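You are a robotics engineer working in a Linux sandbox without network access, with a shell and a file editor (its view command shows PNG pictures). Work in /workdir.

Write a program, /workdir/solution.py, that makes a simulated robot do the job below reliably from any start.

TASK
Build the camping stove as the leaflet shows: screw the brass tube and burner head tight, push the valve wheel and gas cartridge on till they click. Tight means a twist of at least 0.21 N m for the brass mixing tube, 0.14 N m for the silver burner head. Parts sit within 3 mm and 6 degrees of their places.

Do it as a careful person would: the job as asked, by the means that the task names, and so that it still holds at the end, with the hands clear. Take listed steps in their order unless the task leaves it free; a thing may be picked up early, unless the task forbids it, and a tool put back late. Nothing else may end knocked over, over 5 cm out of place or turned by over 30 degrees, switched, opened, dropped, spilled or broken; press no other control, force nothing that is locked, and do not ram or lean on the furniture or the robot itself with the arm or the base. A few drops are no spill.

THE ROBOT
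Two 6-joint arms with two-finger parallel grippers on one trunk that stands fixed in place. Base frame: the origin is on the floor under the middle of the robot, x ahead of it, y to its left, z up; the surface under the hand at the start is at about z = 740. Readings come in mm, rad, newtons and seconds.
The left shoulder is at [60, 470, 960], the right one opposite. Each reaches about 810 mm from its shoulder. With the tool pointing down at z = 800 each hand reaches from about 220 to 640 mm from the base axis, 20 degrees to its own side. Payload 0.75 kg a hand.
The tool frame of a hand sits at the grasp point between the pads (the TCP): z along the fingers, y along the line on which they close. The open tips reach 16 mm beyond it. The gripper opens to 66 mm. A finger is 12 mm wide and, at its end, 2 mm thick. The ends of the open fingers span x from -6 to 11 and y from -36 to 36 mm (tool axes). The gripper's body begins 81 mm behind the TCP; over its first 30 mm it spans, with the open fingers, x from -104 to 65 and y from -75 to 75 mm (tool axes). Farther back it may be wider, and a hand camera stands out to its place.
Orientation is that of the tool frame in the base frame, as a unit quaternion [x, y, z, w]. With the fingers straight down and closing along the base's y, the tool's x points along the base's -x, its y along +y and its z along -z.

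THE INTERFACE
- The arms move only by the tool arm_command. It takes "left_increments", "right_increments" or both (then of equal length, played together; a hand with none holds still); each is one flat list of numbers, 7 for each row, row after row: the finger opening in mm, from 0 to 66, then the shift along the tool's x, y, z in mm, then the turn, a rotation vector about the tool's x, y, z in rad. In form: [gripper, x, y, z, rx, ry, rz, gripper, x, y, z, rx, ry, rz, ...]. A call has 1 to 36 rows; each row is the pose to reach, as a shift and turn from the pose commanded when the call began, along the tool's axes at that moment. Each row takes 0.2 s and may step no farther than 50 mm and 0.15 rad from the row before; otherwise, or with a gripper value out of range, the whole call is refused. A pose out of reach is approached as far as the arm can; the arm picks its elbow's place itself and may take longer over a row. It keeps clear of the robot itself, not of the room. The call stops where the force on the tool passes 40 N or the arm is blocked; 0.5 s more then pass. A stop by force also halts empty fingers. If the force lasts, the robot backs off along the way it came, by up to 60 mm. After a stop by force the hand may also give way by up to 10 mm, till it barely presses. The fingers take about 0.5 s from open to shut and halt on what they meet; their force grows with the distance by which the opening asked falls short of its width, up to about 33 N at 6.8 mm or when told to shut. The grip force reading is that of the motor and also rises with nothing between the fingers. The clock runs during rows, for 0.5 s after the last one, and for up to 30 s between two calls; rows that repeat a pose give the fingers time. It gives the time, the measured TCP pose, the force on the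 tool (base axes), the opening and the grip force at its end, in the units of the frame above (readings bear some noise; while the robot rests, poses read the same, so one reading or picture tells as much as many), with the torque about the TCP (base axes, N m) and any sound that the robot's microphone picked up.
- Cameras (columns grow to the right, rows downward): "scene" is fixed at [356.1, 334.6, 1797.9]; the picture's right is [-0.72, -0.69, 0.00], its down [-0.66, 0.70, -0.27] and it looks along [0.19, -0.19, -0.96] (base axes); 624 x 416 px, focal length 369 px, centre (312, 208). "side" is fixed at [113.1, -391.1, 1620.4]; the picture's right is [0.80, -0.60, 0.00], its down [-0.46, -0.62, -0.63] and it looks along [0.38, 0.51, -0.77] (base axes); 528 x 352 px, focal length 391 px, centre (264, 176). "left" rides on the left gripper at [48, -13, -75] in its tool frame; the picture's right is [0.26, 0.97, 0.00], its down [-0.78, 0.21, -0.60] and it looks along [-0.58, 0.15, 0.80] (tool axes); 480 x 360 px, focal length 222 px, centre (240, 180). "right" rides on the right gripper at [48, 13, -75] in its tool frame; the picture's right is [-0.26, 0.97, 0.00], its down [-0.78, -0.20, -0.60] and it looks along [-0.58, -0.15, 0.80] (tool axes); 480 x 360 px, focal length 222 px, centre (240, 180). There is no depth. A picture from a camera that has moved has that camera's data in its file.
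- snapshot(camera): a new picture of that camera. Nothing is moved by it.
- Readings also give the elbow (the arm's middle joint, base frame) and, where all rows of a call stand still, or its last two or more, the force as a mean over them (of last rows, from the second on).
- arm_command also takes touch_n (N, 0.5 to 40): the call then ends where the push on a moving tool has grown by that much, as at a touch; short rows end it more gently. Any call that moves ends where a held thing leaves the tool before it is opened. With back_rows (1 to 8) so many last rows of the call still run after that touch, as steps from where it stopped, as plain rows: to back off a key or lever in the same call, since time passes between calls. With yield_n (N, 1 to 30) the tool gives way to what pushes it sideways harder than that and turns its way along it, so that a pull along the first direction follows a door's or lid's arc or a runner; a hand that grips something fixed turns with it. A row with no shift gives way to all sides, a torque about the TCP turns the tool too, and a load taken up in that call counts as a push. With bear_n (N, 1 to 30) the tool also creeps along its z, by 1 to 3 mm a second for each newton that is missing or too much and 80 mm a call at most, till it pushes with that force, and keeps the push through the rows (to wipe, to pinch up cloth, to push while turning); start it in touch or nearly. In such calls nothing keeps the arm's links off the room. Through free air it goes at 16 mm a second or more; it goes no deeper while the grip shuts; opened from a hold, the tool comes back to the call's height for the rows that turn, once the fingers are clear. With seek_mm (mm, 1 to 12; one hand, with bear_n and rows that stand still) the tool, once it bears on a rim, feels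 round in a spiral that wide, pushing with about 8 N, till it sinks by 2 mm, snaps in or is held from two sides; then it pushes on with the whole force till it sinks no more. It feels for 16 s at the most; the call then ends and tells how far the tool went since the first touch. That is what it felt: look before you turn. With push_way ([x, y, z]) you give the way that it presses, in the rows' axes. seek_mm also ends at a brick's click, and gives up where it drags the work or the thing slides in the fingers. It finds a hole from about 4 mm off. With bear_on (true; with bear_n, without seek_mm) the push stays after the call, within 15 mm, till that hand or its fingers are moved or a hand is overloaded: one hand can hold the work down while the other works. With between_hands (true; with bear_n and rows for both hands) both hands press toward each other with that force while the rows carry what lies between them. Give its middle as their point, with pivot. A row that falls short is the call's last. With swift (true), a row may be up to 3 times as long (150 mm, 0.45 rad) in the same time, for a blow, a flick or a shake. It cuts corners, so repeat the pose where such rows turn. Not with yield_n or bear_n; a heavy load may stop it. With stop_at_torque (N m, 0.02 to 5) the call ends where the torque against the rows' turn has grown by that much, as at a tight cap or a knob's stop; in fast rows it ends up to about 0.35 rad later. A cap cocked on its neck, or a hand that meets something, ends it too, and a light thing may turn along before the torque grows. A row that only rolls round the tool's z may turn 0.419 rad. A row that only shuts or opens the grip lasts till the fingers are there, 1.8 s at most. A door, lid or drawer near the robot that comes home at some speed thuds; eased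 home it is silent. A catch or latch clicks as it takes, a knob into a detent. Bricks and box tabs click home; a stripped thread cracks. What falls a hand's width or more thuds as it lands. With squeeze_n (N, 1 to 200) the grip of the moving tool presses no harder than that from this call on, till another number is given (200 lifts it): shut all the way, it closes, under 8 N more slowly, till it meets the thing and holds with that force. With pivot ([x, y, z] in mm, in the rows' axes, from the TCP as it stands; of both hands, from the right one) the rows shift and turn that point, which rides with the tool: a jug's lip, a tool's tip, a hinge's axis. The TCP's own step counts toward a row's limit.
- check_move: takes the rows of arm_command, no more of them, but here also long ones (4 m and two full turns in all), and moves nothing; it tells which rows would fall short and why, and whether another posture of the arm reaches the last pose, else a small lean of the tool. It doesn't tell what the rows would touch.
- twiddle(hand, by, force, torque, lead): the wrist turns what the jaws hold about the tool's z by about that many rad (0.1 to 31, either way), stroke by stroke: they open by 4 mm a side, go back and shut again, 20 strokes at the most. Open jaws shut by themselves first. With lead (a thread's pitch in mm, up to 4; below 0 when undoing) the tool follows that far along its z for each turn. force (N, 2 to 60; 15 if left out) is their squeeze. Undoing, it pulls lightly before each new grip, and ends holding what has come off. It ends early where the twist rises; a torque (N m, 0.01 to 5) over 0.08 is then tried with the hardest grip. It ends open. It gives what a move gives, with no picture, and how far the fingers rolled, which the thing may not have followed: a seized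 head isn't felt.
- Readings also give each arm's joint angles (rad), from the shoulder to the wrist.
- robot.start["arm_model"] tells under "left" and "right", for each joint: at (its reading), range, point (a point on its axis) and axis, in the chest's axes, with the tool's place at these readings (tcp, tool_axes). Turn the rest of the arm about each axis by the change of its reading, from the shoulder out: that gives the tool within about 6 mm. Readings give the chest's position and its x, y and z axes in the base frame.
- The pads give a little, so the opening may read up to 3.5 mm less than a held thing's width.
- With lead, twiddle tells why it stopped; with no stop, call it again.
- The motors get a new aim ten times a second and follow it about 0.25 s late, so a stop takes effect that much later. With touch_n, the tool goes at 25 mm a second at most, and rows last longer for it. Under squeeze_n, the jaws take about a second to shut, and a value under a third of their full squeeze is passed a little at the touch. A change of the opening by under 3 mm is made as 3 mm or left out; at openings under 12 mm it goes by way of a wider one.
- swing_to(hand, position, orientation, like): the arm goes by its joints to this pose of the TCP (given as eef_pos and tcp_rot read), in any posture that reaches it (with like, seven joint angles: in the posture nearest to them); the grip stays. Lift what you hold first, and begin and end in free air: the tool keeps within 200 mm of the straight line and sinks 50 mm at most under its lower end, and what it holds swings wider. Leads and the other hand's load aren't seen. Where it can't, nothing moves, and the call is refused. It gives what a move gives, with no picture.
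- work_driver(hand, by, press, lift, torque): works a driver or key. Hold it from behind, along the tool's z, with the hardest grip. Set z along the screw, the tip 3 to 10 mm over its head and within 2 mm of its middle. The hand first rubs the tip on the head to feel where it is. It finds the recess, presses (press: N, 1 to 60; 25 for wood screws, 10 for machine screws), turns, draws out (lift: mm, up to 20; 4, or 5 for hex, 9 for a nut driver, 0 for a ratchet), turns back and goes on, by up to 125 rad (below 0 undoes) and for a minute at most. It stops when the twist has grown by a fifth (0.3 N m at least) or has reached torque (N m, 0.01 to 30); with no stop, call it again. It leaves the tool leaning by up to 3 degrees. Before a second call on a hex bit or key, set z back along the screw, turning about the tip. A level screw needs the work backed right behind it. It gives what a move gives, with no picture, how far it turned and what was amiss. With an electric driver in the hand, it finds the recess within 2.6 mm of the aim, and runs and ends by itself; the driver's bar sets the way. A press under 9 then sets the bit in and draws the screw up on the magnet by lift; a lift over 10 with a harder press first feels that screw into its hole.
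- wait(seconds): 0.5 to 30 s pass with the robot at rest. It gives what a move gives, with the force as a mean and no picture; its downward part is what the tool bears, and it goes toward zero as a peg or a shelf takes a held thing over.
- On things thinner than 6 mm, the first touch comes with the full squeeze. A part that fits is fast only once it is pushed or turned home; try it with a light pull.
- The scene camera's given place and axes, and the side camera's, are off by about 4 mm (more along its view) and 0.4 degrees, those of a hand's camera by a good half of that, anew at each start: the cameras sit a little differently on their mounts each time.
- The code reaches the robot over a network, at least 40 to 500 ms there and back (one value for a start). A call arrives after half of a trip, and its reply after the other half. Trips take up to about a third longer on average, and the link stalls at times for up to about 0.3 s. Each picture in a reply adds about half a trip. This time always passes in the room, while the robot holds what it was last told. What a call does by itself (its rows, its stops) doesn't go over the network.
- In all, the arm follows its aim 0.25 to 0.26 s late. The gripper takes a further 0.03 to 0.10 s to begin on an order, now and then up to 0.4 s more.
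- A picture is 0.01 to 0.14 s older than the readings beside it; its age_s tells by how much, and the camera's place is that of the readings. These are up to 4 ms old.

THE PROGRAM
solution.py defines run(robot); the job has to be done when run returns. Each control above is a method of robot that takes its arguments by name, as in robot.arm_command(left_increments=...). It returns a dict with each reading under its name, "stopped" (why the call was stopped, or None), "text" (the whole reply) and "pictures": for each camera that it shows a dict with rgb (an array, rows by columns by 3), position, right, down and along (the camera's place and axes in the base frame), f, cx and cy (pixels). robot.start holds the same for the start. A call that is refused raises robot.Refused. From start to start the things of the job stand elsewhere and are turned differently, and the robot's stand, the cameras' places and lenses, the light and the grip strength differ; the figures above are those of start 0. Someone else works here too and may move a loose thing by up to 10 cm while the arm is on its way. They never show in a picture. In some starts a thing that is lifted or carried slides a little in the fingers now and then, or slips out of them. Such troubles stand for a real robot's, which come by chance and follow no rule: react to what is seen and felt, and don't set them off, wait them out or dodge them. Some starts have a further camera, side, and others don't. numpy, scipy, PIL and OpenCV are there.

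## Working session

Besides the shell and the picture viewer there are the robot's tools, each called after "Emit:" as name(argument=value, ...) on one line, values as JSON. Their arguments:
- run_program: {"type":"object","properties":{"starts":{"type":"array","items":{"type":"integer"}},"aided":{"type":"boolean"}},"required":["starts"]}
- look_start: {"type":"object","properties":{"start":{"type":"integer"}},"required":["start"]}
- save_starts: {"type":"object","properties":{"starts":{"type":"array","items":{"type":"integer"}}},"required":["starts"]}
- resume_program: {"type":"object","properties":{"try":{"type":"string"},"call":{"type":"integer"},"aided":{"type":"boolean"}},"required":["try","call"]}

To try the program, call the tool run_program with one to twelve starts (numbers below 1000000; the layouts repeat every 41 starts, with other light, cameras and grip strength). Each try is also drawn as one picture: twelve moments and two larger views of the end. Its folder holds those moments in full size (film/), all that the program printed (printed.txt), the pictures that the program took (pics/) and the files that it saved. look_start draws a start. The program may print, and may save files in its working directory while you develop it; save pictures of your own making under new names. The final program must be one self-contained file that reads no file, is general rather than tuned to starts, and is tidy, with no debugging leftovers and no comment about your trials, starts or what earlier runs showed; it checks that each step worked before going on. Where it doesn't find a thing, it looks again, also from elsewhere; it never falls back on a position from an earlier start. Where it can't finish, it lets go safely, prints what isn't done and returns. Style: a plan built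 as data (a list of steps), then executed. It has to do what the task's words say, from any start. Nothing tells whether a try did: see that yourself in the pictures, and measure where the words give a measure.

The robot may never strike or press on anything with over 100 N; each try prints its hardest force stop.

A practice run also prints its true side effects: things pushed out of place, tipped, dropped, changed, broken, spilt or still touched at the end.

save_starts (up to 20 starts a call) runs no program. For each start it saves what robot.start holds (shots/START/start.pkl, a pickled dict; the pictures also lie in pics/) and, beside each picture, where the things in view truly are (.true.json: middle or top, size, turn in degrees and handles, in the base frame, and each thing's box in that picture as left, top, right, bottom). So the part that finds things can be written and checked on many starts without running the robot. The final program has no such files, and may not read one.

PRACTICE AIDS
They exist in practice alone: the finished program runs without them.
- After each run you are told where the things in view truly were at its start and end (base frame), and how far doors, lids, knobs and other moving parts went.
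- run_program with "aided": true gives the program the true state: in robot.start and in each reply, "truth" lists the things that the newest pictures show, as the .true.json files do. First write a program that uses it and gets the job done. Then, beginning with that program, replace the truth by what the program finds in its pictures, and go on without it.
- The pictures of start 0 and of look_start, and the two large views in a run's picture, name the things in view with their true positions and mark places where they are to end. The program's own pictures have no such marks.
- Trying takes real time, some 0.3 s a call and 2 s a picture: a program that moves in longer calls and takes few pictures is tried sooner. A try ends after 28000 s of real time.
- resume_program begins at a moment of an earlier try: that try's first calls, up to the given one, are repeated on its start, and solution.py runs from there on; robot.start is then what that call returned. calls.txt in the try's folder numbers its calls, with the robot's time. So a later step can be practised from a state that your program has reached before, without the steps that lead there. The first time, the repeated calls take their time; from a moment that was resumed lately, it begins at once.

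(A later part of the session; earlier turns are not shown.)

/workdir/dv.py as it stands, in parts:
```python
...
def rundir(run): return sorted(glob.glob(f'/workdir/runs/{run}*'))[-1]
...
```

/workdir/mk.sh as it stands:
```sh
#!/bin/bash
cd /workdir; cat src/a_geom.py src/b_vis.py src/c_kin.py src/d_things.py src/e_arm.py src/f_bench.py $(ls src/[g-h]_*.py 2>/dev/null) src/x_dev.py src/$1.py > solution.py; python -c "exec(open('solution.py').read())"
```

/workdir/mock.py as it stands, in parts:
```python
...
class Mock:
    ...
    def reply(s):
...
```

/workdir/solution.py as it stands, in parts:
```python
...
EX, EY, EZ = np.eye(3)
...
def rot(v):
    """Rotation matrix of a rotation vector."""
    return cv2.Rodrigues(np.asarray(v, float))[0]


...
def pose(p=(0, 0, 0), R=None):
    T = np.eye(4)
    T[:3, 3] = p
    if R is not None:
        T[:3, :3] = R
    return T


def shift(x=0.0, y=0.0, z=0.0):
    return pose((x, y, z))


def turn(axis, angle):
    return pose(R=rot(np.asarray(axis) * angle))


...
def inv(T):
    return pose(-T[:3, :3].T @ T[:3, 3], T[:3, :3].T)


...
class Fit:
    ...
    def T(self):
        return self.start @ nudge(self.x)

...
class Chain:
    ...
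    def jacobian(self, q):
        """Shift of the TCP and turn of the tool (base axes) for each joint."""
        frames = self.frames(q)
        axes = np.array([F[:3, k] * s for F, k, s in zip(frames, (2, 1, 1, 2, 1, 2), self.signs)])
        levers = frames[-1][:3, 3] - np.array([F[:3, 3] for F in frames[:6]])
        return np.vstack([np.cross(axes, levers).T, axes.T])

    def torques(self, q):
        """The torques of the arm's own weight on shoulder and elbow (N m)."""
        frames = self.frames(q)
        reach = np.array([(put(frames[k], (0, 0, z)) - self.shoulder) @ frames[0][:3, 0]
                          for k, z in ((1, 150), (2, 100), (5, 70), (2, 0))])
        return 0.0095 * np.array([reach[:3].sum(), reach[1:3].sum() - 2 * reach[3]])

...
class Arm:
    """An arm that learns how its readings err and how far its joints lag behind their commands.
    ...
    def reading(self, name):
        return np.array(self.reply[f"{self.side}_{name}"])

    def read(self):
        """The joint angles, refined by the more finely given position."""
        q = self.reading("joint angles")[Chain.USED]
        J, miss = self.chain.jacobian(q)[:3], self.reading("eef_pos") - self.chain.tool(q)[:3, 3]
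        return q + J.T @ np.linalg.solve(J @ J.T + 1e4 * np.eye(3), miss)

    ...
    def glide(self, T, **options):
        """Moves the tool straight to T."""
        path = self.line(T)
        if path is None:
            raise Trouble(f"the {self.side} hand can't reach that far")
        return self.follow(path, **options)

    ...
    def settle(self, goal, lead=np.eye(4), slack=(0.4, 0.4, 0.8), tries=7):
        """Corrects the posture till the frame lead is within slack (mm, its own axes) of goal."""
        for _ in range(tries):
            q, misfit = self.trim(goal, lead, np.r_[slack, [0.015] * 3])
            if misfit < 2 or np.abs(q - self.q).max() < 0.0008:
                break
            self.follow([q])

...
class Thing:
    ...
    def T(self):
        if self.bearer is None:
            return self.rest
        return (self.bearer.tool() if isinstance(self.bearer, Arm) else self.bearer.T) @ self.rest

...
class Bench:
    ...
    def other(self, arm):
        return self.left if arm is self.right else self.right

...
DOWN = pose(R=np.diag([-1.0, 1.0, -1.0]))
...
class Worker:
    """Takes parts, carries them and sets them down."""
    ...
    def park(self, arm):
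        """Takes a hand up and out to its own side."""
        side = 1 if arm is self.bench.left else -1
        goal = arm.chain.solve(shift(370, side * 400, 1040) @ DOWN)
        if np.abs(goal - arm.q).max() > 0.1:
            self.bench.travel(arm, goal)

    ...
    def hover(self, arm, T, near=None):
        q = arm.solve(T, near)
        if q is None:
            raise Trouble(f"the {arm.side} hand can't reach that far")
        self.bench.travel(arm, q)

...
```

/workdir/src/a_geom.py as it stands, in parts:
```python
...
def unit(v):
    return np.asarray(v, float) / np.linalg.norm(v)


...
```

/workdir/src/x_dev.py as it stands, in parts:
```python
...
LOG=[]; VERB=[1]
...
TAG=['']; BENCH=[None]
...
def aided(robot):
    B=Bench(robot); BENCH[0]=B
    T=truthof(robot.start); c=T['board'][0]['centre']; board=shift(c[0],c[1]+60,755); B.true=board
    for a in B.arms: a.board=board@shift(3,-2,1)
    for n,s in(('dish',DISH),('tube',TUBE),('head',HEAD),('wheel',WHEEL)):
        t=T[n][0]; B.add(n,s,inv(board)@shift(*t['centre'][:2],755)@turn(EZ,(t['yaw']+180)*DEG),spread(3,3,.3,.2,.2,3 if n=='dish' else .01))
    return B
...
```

```bash
cd /workdir && cat $(ls -d runs/* | tail -1)/printed.txt | grep -v ' look ' | cut -c1-260 | head -90
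```

```text
  r dish n966 sup0.73 z3.2 [-2.21  0.39  1.12 -0.11 -0.06 -0.05]
  r dish n839 sup0.76 z1.2 [-0.07  0.32  0.22  0.02  0.08 -0.25]
[117] pick dish gap 53.0 off [-1.68  0.19 -1.44 -0.   -0.   -0.01]
   truth dish [ -12. -402.   26.] yaw -89.0 tilt 0 [18. 35.]
  r dish n675 sup0.76 z2.2 [-1.44 -0.1  -0.    0.07  0.42  0.4 ]
[137] hover [-1.39 -0.03 29.82] [-0.21 -0.03  0.54] F [11.6 15.  -3.6] M [ 0.12 -0.02  0.02] gap 53.0 []
  r dish n674 sup0.52 z2.9 [-0.05 -0.01 -0.02  0.04  0.19 -0.06]
[147] hover [-2.72 -1.22 17.07] [-0.2   0.08 -0.27] F [-1.4 -0.9  1.6] M [ 0.18  0.   -0.04] gap 53.0 []
[154] settled [-0.54 -0.07 13.6 ] [ 0.1  -0.47 -0.07] F [2.  1.7 1.8] M [ 0.    0.15 -0.03] gap 53.0 []
[156] to 8 [ 0.06  0.66 10.53] [-0.02  0.19  0.04] F [12.9 18.4 -5.2] M [-0.17  0.3  -0.04] gap 53.0 []
[158] to 4 [-2.11  0.21  8.07] [-0.13  0.57  0.07] F [-11.8 -17.    3.2] M [0.22 0.01 0.01] gap 53.0 []
[159] to 0 [-1.74  0.34  7.04] [-0.03  0.53  0.03] F [ 1.9  1.1 12.2] M [-0.15  0.38  0.23] gap 53.0 []
[161] to -3 [ 0.22  0.74 -0.16] [ 0.06  0.39 -0.23] F [7.2 9.5 8.4] M [-0.66  0.14 -0.1 ] gap 53.0 []
[163] to -6 [-0.46 -0.   -0.05] [-0.06  0.49  0.02] F [-7.  -8.5  6.7] M [-0.49 -0.01 -0.14] gap 53.0 []
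[164] to 0 [-0.32 -0.02  0.15] [-0.03  0.43  0.02] F [-11.4 -15.5   0.8] M [ 0.17 -0.27  0.02] gap 53.0 []
   truth dish [ 0.  0. 46.] yaw -90.0 tilt 0 [38. 54.]
   truth body [  0. -34.  31.] yaw -90.0 tilt 0 [ 0. 63.]
  r dish n965 sup0.76 z1.8 [-0.3  -0.15 -0.34 -0.01 -0.11  0.24]
   truth dish [ 0.  0. 46.] yaw -90.0 tilt 0 [38. 54.]
   truth body [  0. -34.  31.] yaw -90.0 tilt 0 [ 0. 63.]
[168] dish [-0.3  -0.15 -0.34] [-0.01 -0.11  0.24] F [10.2 13.4 -5.7] M [ 0.27 -0.13  0.01] gap 66.0 []
  r tube n218 sup0.76 z0.9 [ 2.24 -0.26 -0.02  0.11  0.07 -0.  ]
  r tube n218 sup0.75 z0.4 [ 0.03  0.    0.09  0.06 -0.1  -0.  ]
[191] pick tube gap 18.9 off [-2.8   0.42 -1.67 -0.   -0.   -0.01]
   truth tube [  37. -257.   42.] yaw 86.0 tilt 0 [25. 60.]
  l tube n104 sup0.72 z4.9 [ 1.65 -0.66  3.71 -0.24  0.17  0.  ]
  l tube n91 sup0.09 z1.6 [-1.75 -0.18  0.05  0.    0.05  0.  ]
  r tube n149 sup0.45 z1.9 [-0.05  0.59 -0.11  0.12 -0.3  -0.  ]
[245] hover [ 0.4  -0.56 33.05] [-0.03  0.15  0.03] F [15.2 16.9 -4.1] M [ 0.1  -0.04 -0.04] gap 18.9 []
  r tube n149 sup0.47 z1.7 [ 0.03  0.64 -0.12  0.15 -0.32 -0.  ]
[255] hover [ 0.77  0.35 15.5 ] [-0.06 -0.93  0.15] F [10.3 14.1 -4.1] M [ 0.07 -0.22  0.03] gap 18.9 []
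[263] settled [ 0.97  0.09 16.69] [-0.19 -1.64  0.21] F [-6.1 -8.3 -0.1] M [ 0.16 -0.25  0.03] gap 18.9 []
[265] to 10.3 [ 0.45 -0.11 13.38] [ 0.03 -0.18  0.14] F [-11.2 -15.4   1.9] M [ 0.23 -0.16 -0.03] gap 18.9 []
[266] to 7.300000000000001 [ 0.84 -0.63 12.59] [ 0.02 -0.37  0.07] F [ 5.2  6.3 10.6] M [-0.36  0.26  0.01] gap 18.9 []
[268] to 4.300000000000001 [ 1.18 -0.78 12.21] [-0.   -0.49  0.06] F [ 0.8 -0.3 12.2] M [-0.33  0.29  0.02] gap 18.9 []
[270] to 0.3000000000000007 [ 0.37 -0.71  6.8 ] [ 0.02 -0.31  0.04] F [ 3.   3.9 13.4] M [-0.41  0.21  0.04] gap 18.9 []
[271] to 7.300000000000001 [ 0.11 -0.54  6.87] [ 0.03  0.13 -0.05] F [-2.9 -4.5  1. ] M [0.15 0.17 0.01] gap 18.9 []
   truth tube [-1.  0. 72.] yaw 119.0 tilt 0 [54. 89.]
   truth body [ -1. -33.  31.] yaw -90.0 tilt 0 [ 0. 63.]
   truth tube [-1.  0. 72.] yaw 119.0 tilt 0 [54. 89.]
  r tube n219 sup0.76 z1.8 [ 0.24  0.7  -3.04 -0.58 -0.56 -0.  ]
[324] twiddle ['fingers rolled: 6.144', 'strokes: 5', 'stopped: the arm has no room for the strokes'] [ 1.09  1.62  0.28  0.02  0.01 -0.48] [ 0.05 -0.27  0.  ] 19.2
   truth tube [ 0.  0. 71.] yaw 119.0 tilt 0 [53. 88.]
   truth body [  0. -33.  31.] yaw -90.0 tilt 0 [ 0. 63.]
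  resync [-2.12  0.29 -1.54  0.61  2.36  2.  ]
[327] twiddle ['fingers rolled: 0.0', 'strokes: 0', 'stopped: the grip shut on nothing'] [ 0.79  2.54 -0.91  0.02  0.01 -0.48] [-0.24  0.3  -0.03] 19.2
   truth tube [ 0. -1. 71.] yaw 119.0 tilt 1 [53. 89.]
   truth body [  0. -34.  32.] yaw -90.0 tilt 1 [-1. 64.]
  resync [-0.15  0.01  0.69  0.94 -3.21  3.  ]
[364] twiddle ['fingers rolled: 0.035', 'strokes: 3', 'stopped: the arm has no room for the strokes'] [ 1.82  0.94 -3.36  0.03  0.02 -0.47] [ 0.   -0.24  0.03] 18.6
   truth tube [ 0.  0. 71.] yaw 103.0 tilt 0 [53. 88.]
   truth body [ -1. -33.  32.] yaw -90.0 tilt 0 [ 0. 63.]
  resync [-9.75 -0.25 -0.19 -0.25 -0.08  0.  ]
Traceback (most recent call last):
  File "solution.py", line 1158, in run
    try: main(robot)
         ~~~~^^^^^^^
  File "solution.py", line 1200, in main
    arm.glide(arm.tool()@shift(z=-45)); B.measure(arm,B.look(arm),t,spread(1,1,4,1,1,.01)); state(name,arm,t,S)
    ~~~~~~~~~^^^^^^^^^^^^^^^^^^^^^^^^^
  File "solution.py", line 729, in glide
    raise Trouble(f"the {self.side} hand can't reach that far")
<run_path>.Trouble: the right hand can't reach that far
```

```bash
cd /workdir
cat >> src/x_dev.py <<'E'
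MOVES=[]
_follow=Arm.follow
def _logged(s,path,*a,**k):
    q0,a0,lag=s.q,s.aim,s.lag.copy(); r=_follow(s,path,*a,**k)
    MOVES.append(dict(side=s.side,q0=q0,a0=a0,goal=path[-1],aim=s.aim,q=s.q,way=s.way.copy(),lag=lag,free=k.get('free',True),t=s.reply['time_s'],F=s.reading('wrist_force'),M=s.reading('moment'),J=s.chain.jacobian(s.q),tq=s.chain.torques(s.q),tag=TAG[0]))
    return r
Arm.follow=_logged
def save(): pickle.dump(LOG,open('log.pkl','wb')); pickle.dump(MOVES,open('moves.pkl','wb'))
E
cat > src/e7.py <<'E'
def main(robot):
    B=aided(robot); L,R=B.arms; W=Worker(B); P=W.planner; T=B.things; VERB[0]=0
    rng=np.random.default_rng(0)
    for arm in (R,L):
        W.park(B.other(arm)); s=1 if arm is L else -1
        for r,tilt in((560,.15),(450,0),(660,.6)):
            G=inv(arm.board)@pose(np.array([60,s*470,0])+rot(EZ*-s*.9)@[r,0,0]+[0,0,900])@turn(EZ,-s*.9)@turn(EY,-tilt)@DOWN
            W.hover(arm,G); TAG[0]=f'{r}'
            for k in range(8):
                G=shift(z=(-12,-12,-3,27)[k%4])@G; arm.glide(G,pace=.5); arm.settle(G,shift(z=30))
E
./mk.sh e7; cat > t5.py <<'E'
exec(open('dv.py').read())
M=pickle.load(open(rundir(sys.argv[1])+'/moves.pkl','rb'))
f=lambda v:' '.join(f'{x:4.0f}' for x in v*1e3)
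for m in M[int(sys.argv[2]):int(sys.argv[3])]:
    mv=np.abs(m['aim']-m['a0'])>1e-9; tau=m['J'].T@np.r_[m['F']/1e3,m['M']]
    print(m['side'][0],m['tag'],'want',f((m['goal']-m['q0']).clip(-.999,.999)),'| miss',f(m['q']-m['goal']),'| lag',f(m['aim']-m['q']),'| tau',' '.join(f'{x:5.2f}' for x in tau))
print('c',f(m['lag'][:,0]),'b',f(m['lag'][:,1]))
E
```

```text
(no output)
```

Emit:
run_program(starts=[25], aided=true)

```text
start 25: the program ran to its end; ended at 473 s after 341 calls; force stops 0; side effects: none; picture: runs/012_start25/film.png
truly, at the start (base frame, mm): black slotted dish middle [398.0, -405.0, 763.0], turned -90.0 degrees; steel pot arm middle [324.0, 289.0, 789.0], turned 0.0 degrees; steel pot arm middle [324.0, 239.0, 789.0], turned 0.0 degrees; steel pot arm middle [324.0, 189.0, 789.0], turned 0.0 degrees; gold wind petal middle [458.0, 324.0, 784.0], turned 0.0 degrees; gold wind petal middle [458.0, 284.0, 784.0], turned 0.0 degrees; gold wind petal middle [458.0, 244.0, 784.0], turned 0.0 degrees; gold wind petal middle [458.0, 204.0, 784.0], turned 0.0 degrees; gold wind petal middle [458.0, 164.0, 784.0], turned 0.0 degrees; gold wind petal middle [458.0, 124.0, 784.0], turned 0.0 degrees; brass mixing tube middle [442.0, -258.0, 772.0], turned 86.0 degrees; silver burner head middle [301.0, -18.0, 762.0], turned -3.0 degrees; black valve wheel middle [357.0, -254.0, 763.0], turned -37.0 degrees; blue gas cartridge middle [523.0, -233.0, 787.0], turned -180.0 degrees; orange stove body middle [408.0, -34.0, 786.0], turned -90.0 degrees; stove board middle [408.0, -60.0, 753.0], turned -90.0 degrees
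truly, at the end (base frame, mm): black slotted dish middle [398.0, -405.0, 763.0], turned -90.0 degrees; steel pot arm middle [324.0, 289.0, 789.0], turned 0.0 degrees; steel pot arm middle [324.0, 239.0, 789.0], turned 0.0 degrees; steel pot arm middle [324.0, 189.0, 789.0], turned 0.0 degrees; gold wind petal middle [458.0, 324.0, 784.0], turned 0.0 degrees; gold wind petal middle [458.0, 284.0, 784.0], turned 0.0 degrees; gold wind petal middle [458.0, 244.0, 784.0], turned 0.0 degrees; gold wind petal middle [458.0, 204.0, 784.0], turned 0.0 degrees; gold wind petal middle [458.0, 164.0, 784.0], turned 0.0 degrees; gold wind petal middle [458.0, 124.0, 784.0], turned 0.0 degrees; brass mixing tube middle [442.0, -258.0, 772.0], turned 86.0 degrees; silver burner head middle [301.0, -18.0, 762.0], turned -3.0 degrees; black valve wheel middle [357.0, -254.0, 763.0], turned -37.0 degrees; blue gas cartridge middle [523.0, -233.0, 787.0], turned -180.0 degrees; orange stove body middle [408.0, -34.0, 786.0], turned -90.0 degrees; stove board middle [408.0, -60.0, 753.0], turned -90.0 degrees
```

```bash
cd /workdir && python t5.py 012 0 40
```

```text
l  want -682 -420  342   -0   62 -679 | miss  -10    1   -1   11    6  -11 | lag    7  -15    7  -10   -1    8 | tau  0.14 -0.05 -3.49  0.05 -2.54  0.06
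r  want   13  510 -342    0 -334 -883 | miss    0   10   -7   -2    5   -0 | lag    3    4    1    2  -10   -3 | tau -0.01  1.04  3.82 -0.08  3.09 -0.02
r 560 want   -0    1   29    2  -38    0 | miss    1    1   -4   -2    5   -0 | lag    2    3   15    4  -13   -3 | tau -0.12 -2.02 -1.09 -0.14  0.12 -0.07
r 560 want    0  -54    0    0   44    2 | miss    0    8    4    4    4    1 | lag    1  -29   11    1   -6    2 | tau  0.14  0.08 -4.54  0.13 -3.88  0.01
r 560 want    0   -5  -11   -6    0    0 | miss    1    3   -2    4    0    2 | lag    1  -31    4   -5   -6    0 | tau  0.19  2.89  0.90  0.17 -0.72  0.03
r 560 want    0   -2    0   -5    0    0 | miss   -0    1   -1    2    1    2 | lag    1  -31    4   -5   -7   -2 | tau -0.05  2.57  0.26  0.10 -1.11  0.01
r 560 want    0    0    0   -2    0   -3 | miss    0   -1   -0   -0    0   -2 | lag    1  -30    5   -4   -7   -3 | tau -0.14  1.42 -1.01  0.09 -1.51  0.05
r 560 want   -2   60   33    5  -85   -2 | miss   -1   -3   10   -0  -10   -3 | lag   -2    7    4    2   -2   -0 | tau  0.16 -1.74 -0.67 -0.09  0.36 -0.05
r 560 want    0  -57    0    3   47    0 | miss    0   -8    3   -3   -1    0 | lag   -2  -22    2    5   -1   -0 | tau  0.49  0.99 -3.12  0.09 -3.33 -0.04
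r 560 want    0    6    0    0   -6    2 | miss   -1    0   -0    2   -6    4 | lag   -1    7    2    3   -3    0 | tau -0.02  0.01  1.94 -0.07  1.50 -0.05
r 560 want    0    0    0    2    6   -5 | miss   -0    1    0    4    1   -7 | lag   -1    6    2   -1   -1    4 | tau  0.40  0.18  1.84 -0.01  1.29 -0.02
r 560 want    0   -2    0   -3    0    5 | miss   -2    1   -1   -2    3   -1 | lag    1  -27    3   -2   -3    5 | tau -0.09  1.85 -1.11  0.10 -1.74  0.05
r 560 want    0    0    0    7   -3   -2 | miss   -0   -0  -10   -1    6   -0 | lag    1  -27   13    3  -13   -0 | tau  0.41  2.76  1.88  0.01  0.19 -0.04
r 560 want    0    5    0    0    5    0 | miss    1    6    0    2    3   -2 | lag    1    1   12    1   -4    2 | tau  0.28 -1.80 -1.10 -0.03 -0.04 -0.02
r 560 want    0   -8    0   -2    0    2 | miss   -2    7   -6   -2    7    2 | lag    3  -34   19   -2  -10    3 | tau  0.50  1.24 -2.41  0.33 -2.52  0.05
r 560 want    6   54    9   -7  -60    5 | miss   -1    6   -8   -0    8    2 | lag    4   -3   18   -3  -17    2 | tau -0.24 -0.92  0.61  0.05  1.11  0.06
r 560 want    0  -58    0    3   49   -4 | miss    0   -2   -1   -0    6   -1 | lag    4  -29   19    3   -9   -0 | tau -0.53 -0.53 -4.30 -0.24 -3.50 -0.05
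r 560 want    0    2    0    0   -9    0 | miss    1    7    0    0    4    1 | lag    3   -5   18    3  -16   -1 | tau -0.47  1.39  4.07 -0.23  2.71  0.01
r 560 want    0   -7    0   -3   -4    0 | miss   -0    2    0   -0    2   -3 | lag    4  -33   18   -2  -15    2 | tau -0.05  1.51 -1.82  0.06 -2.26 -0.02
r 560 want    0   -2    0    0    0    4 | miss   -1    1   -0   -0    0   -2 | lag    4  -33   19   -2  -15    5 | tau  0.30  1.73 -1.79  0.25 -2.29  0.03
r 560 want    0    0    0    2   -3    0 | miss    0   -1   -1    1    2    0 | lag    4  -33   19    2  -15    5 | tau -0.18  0.17 -3.60 -0.18 -3.01 -0.06
r 560 want    0   26  -37   -3   16    3 | miss   -0   -8    8    2   -5   -3 | lag    3    6   -5   -4   -1    7 | tau -0.08  1.44  4.25  0.05  2.89  0.05
r 560 want    0  -51    0    0   38    2 | miss   -0   -7   -4   -2    2   -1 | lag    3  -25   -1   -2   -7    6 | tau  0.15  2.56  0.01  0.18 -1.38  0.02
r 560 want    0    8    0    0    0    2 | miss    0   -7    0   -2   -7    0 | lag    3    9   -1   -0    0    5 | tau -0.30 -2.11 -0.94 -0.00  0.34 -0.02
r 560 want    0    7    0    2    6    0 | miss    0    0   -1   -2   -5   -0 | lag    3    5   -0    4   -0    5 | tau  0.17  0.09  2.46 -0.07  2.02 -0.06
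r 560 want    0    0    0    0    5    0 | miss    0    0   -0    0   -6    0 | lag    3    5   -0    4    2    5 | tau -0.36  0.36  2.57 -0.25  1.96 -0.05
r 560 want    0    0    0    0    6    0 | miss    0    1   -1    0   -1    2 | lag    3    4    0    4   -1    3 | tau  0.04  0.19  1.87 -0.08  1.46 -0.03
r 560 want   -1   66   20    2  -66   -2 | miss    0   -1    5    3   -6    3 | lag    3    7    6    0   -6   -2 | tau  0.27 -1.88 -0.99 -0.04  0.16 -0.06
r 560 want    0  -57    0   -3   45   -2 | miss    0   -4    7    0    1   -6 | lag    3  -24   -1   -4   -2    5 | tau  0.31 -0.21 -4.20  0.26 -3.40  0.05
r 560 want    0    0    0    0  -11    5 | miss   -1   -3   -1   -3   -2    5 | lag    3  -20    1   -1   -9    1 | tau  0.28  0.84 -1.65  0.22 -1.64  0.05
r 560 want    0    6    0    3    0   -5 | miss    1   -1    1   -3   -7    2 | lag    3    8    0    5   -1   -1 | tau -0.16 -1.31 -0.04 -0.16  0.56 -0.04
r 560 want    0    0    0    2    9    0 | miss    0    1    0    3   -5    0 | lag    3    7   -0   -1    4   -1 | tau  0.15 -0.83  0.34 -0.09  0.50 -0.05
r 560 want    0    0    0   -4    4    0 | miss    0    1    1    2    3   -4 | lag    2    6   -1   -5   -3    3 | tau  0.03  0.70  3.20  0.20  2.27  0.09
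r 560 want    0    0   -4   -2    0    3 | miss   -1    6   -5    2    2   -3 | lag    3   -0    3   -6   -5    7 | tau -0.04  1.55  4.33  0.09  2.88  0.01
r 560 want    0   -4    0    0    5    2 | miss    1   -5    9   -5   -5    2 | lag    2  -20   -5   -1    5    3 | tau -0.33 -0.68 -5.02 -0.12 -3.93  0.03
r 560 want   -1   74    8    5  -64   -2 | miss    1    0    5   -0   -2    2 | lag    3    8    6    1   -7   -2 | tau  0.01 -1.91 -1.35 -0.12 -0.14 -0.05
r 560 want    0  -58    0    0   45    0 | miss    0    3    6    0    8    0 | lag    2  -26   -0    1   -7   -2 | tau  0.28  3.26  0.65  0.04 -1.09 -0.02
r 560 want    0    0  -15   -3    0    0 | miss    0   -2   -4   -4    1    0 | lag    2  -24    3   -0   -8   -2 | tau -0.28  2.36 -0.11  0.02 -1.10  0.05
r 560 want    0    6    0    4    0    0 | miss    1    0   -2   -4   -3    1 | lag    1    7    4    6   -5   -3 | tau -0.16 -1.50 -0.26 -0.12  0.61 -0.02
r 560 want    0    0    0    0    6    0 | miss   -0    2    2    5    0    0 | lag    2    5    2    1   -2   -3 | tau  0.09 -0.30  0.80 -0.08  0.76 -0.04
c    1   -9    5    0   -6    2 b    3   16    4    3    4    2
```

```bash
cd /workdir && cat > t6.py <<'E'
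exec(open('dv.py').read())
M=pickle.load(open(rundir(sys.argv[1])+'/moves.pkl','rb'))
from collections import defaultdict
G=defaultdict(list); Q=defaultdict(list)
for m in M:
    if not m['free'] or np.abs(m['goal']-m['q0']).max()>.2: continue
    J=m['J']; t=unit(J[:3,0]); r=np.cross(t,EZ); 
    d=J@(m['q']-m['goal']); w=J@(m['goal']-m['q0'])
    k=(m['side'],m['tag'],'big' if np.linalg.norm(w[:3])>6 else 'small')
    G[k].append([d[:3]@r,d[:3]@t,d[2]]); Q[k].append((m['q']-m['goal'])*1e3)
for k in sorted(G): print(k,len(G[k]),'rms r,t,z',np.sqrt(np.mean(np.square(G[k]),0)),'joints',np.sqrt(np.mean(np.square(Q[k]),0)).round(1))
E
python t6.py 012; python t5.py 012 60 85 | cut -c1-115
```

```text
('left', '450', 'big') 14 rms r,t,z [1.06 0.9  1.29] joints [1.9 3.9 5.  2.5 6.1 3.3]
('left', '450', 'small') 35 rms r,t,z [0.64 0.58 1.02] joints [1.2 2.2 1.8 1.7 3.7 2.3]
('left', '560', 'big') 17 rms r,t,z [2.11 0.72 3.85] joints [1.3 6.3 9.9 3.1 7.2 3.9]
('left', '560', 'small') 39 rms r,t,z [0.75 0.53 1.56] joints [0.5 3.2 4.5 2.2 4.4 2.9]
('left', '660', 'big') 16 rms r,t,z [1.24 1.06 1.31] joints [1.8 4.3 7.7 6.6 5.9 7.4]
('left', '660', 'small') 40 rms r,t,z [0.86 0.52 1.27] joints [0.4 1.3 2.7 3.9 3.8 4.7]
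('right', '450', 'big') 14 rms r,t,z [0.81 0.54 1.23] joints [1.1 4.5 5.2 2.4 5.4 3.5]
('right', '450', 'small') 39 rms r,t,z [0.73 0.39 1.14] joints [0.5 2.9 2.9 1.9 3.4 2.8]
('right', '560', 'big') 17 rms r,t,z [1.45 0.56 2.97] joints [0.8 4.3 5.9 3.1 4.9 2.8]
('right', '560', 'small') 39 rms r,t,z [1.18 0.56 1.92] joints [0.6 3.5 5.3 2.5 4.2 2.7]
('right', '660', 'big') 16 rms r,t,z [1.04 1.03 2.17] joints [1.7 3.8 6.7 4.  6.4 3.9]
('right', '660', 'small') 44 rms r,t,z [0.8  0.58 1.71] joints [0.4 2.9 3.6 4.6 5.1 5.3]
r 450 want    0  -52  -26    4   69   -9 | miss   -1  -10    6    2   -5   -3 | lag   -1  -14  -11    3    5   -0 |
r 450 want    0   10   -6    0    0    0 | miss    1   -4    4   -1    3    0 | lag   -2   14  -12    3    2   -0 |
r 450 want    0    6   -7    0    0    2 | miss   -0    6   -8   -0    6    1 | lag   -2    6   -1    3   -5    1 |
r 450 want    0    0    0    0    4    0 | miss   -0    0   -0   -0   -4    0 | lag   -1    5   -1    3    6    1 |
r 450 want    0    0    0    0    4    0 | miss    0    0    0    0   -4   -0 | lag   -1    5   -1    3    7    1 |
r 450 want    0    0    0    0    3    0 | miss    0    0    0    0   -3   -0 | lag   -1    5   -1    3    7    1 |
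r 450 want    0    0    0    0    3    0 | miss   -0    0    0   -0   -3   -0 | lag   -1    5   -1    3    7    1 |
r 450 want    1   55   59   -2 -109   -0 | miss    1   -1    3   -3   -1    3 | lag    3   10    2    1   -1   -2 |
r 450 want    0  -49  -30    2   70   -2 | miss    3   -1    1   -1    3    1 | lag    0  -18   -8    6    2   -3 |
r 450 want   -3    0    0    0   -9    0 | miss    1   -0   -5    4    2   -4 | lag   -3  -18   -3    2   -6    1 |
r 450 want    0    4    0   -6    4    5 | miss   -1    5   -5    1    3   -1 | lag   -2    4    3   -1    1    2 |
r 450 want    0   -2    0    0    4    0 | miss    0    2   -2    0    3    0 | lag   -2  -22    5   -1    0    2 |
r 450 want   -1   46   44    3  -87   -2 | miss    1   -0   -3    2   -3    5 | lag   -2    7    7    3   -2   -7 |
r 450 want    0  -50  -24   -4   71   -3 | miss    0   -2    3    2   -2   -2 | lag   -2  -19   -9   -3    5   -3 |
r 450 want    0    0    0    0   -5    0 | miss    0   -0   -5   -3   -3   -2 | lag   -2  -19   -4   -0   -1   -1 |
r 450 want    0    3    0    0    9    4 | miss   -1    1   -2   -0    1    0 | lag   -1    6   -3   -0    3    0 |
r 450 want    0    0    0    3    0    0 | miss   -0    0    0   -3    0    3 | lag   -1    5   -3    6    3   -3 |
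r 450 want    0    0    0    3    0   -4 | miss    0    0   -0   -3   -0    6 | lag   -1    5   -3    7    3  -10 |
r 450 want    0    0    0    3    0   -6 | miss    1    1   -1    3    4   -4 | lag   -2    5   -2    2   -1   -1 |
r 450 want    0    0    0   -4    0    4 | miss   -1    1   -1    3    0   -1 | lag   -1    4   -1   -5   -1    1 |
r 450 want   -0    9   -5   -2    2    0 | miss    0    2   -6   -2    5   -0 | lag   -1    4   -2   -0   -1    1 |
r 450 want    0  -46  -31    0   66    0 | miss    0   -3    2   -3    1    0 | lag   -2  -18   -8    3    2    1 |
r 450 want    0    5   -7    4    0    0 | miss   -0   -5    5   -2   -2   -0 | lag   -2   11  -11    6    4    1 |
r 450 want    0    2    0    2   -4    0 | miss    0    1   -3   -1   -1    5 | lag   -2    8   -8    6   -3   -4 |
r 450 want    0    0    0    0    6   -3 | miss   -0    0   -0   -0   -1    1 | lag   -1    8   -8    6    4   -6 |
c    0   -5   -2    2   -0   -2 b    3   13    6    3    3    2
```

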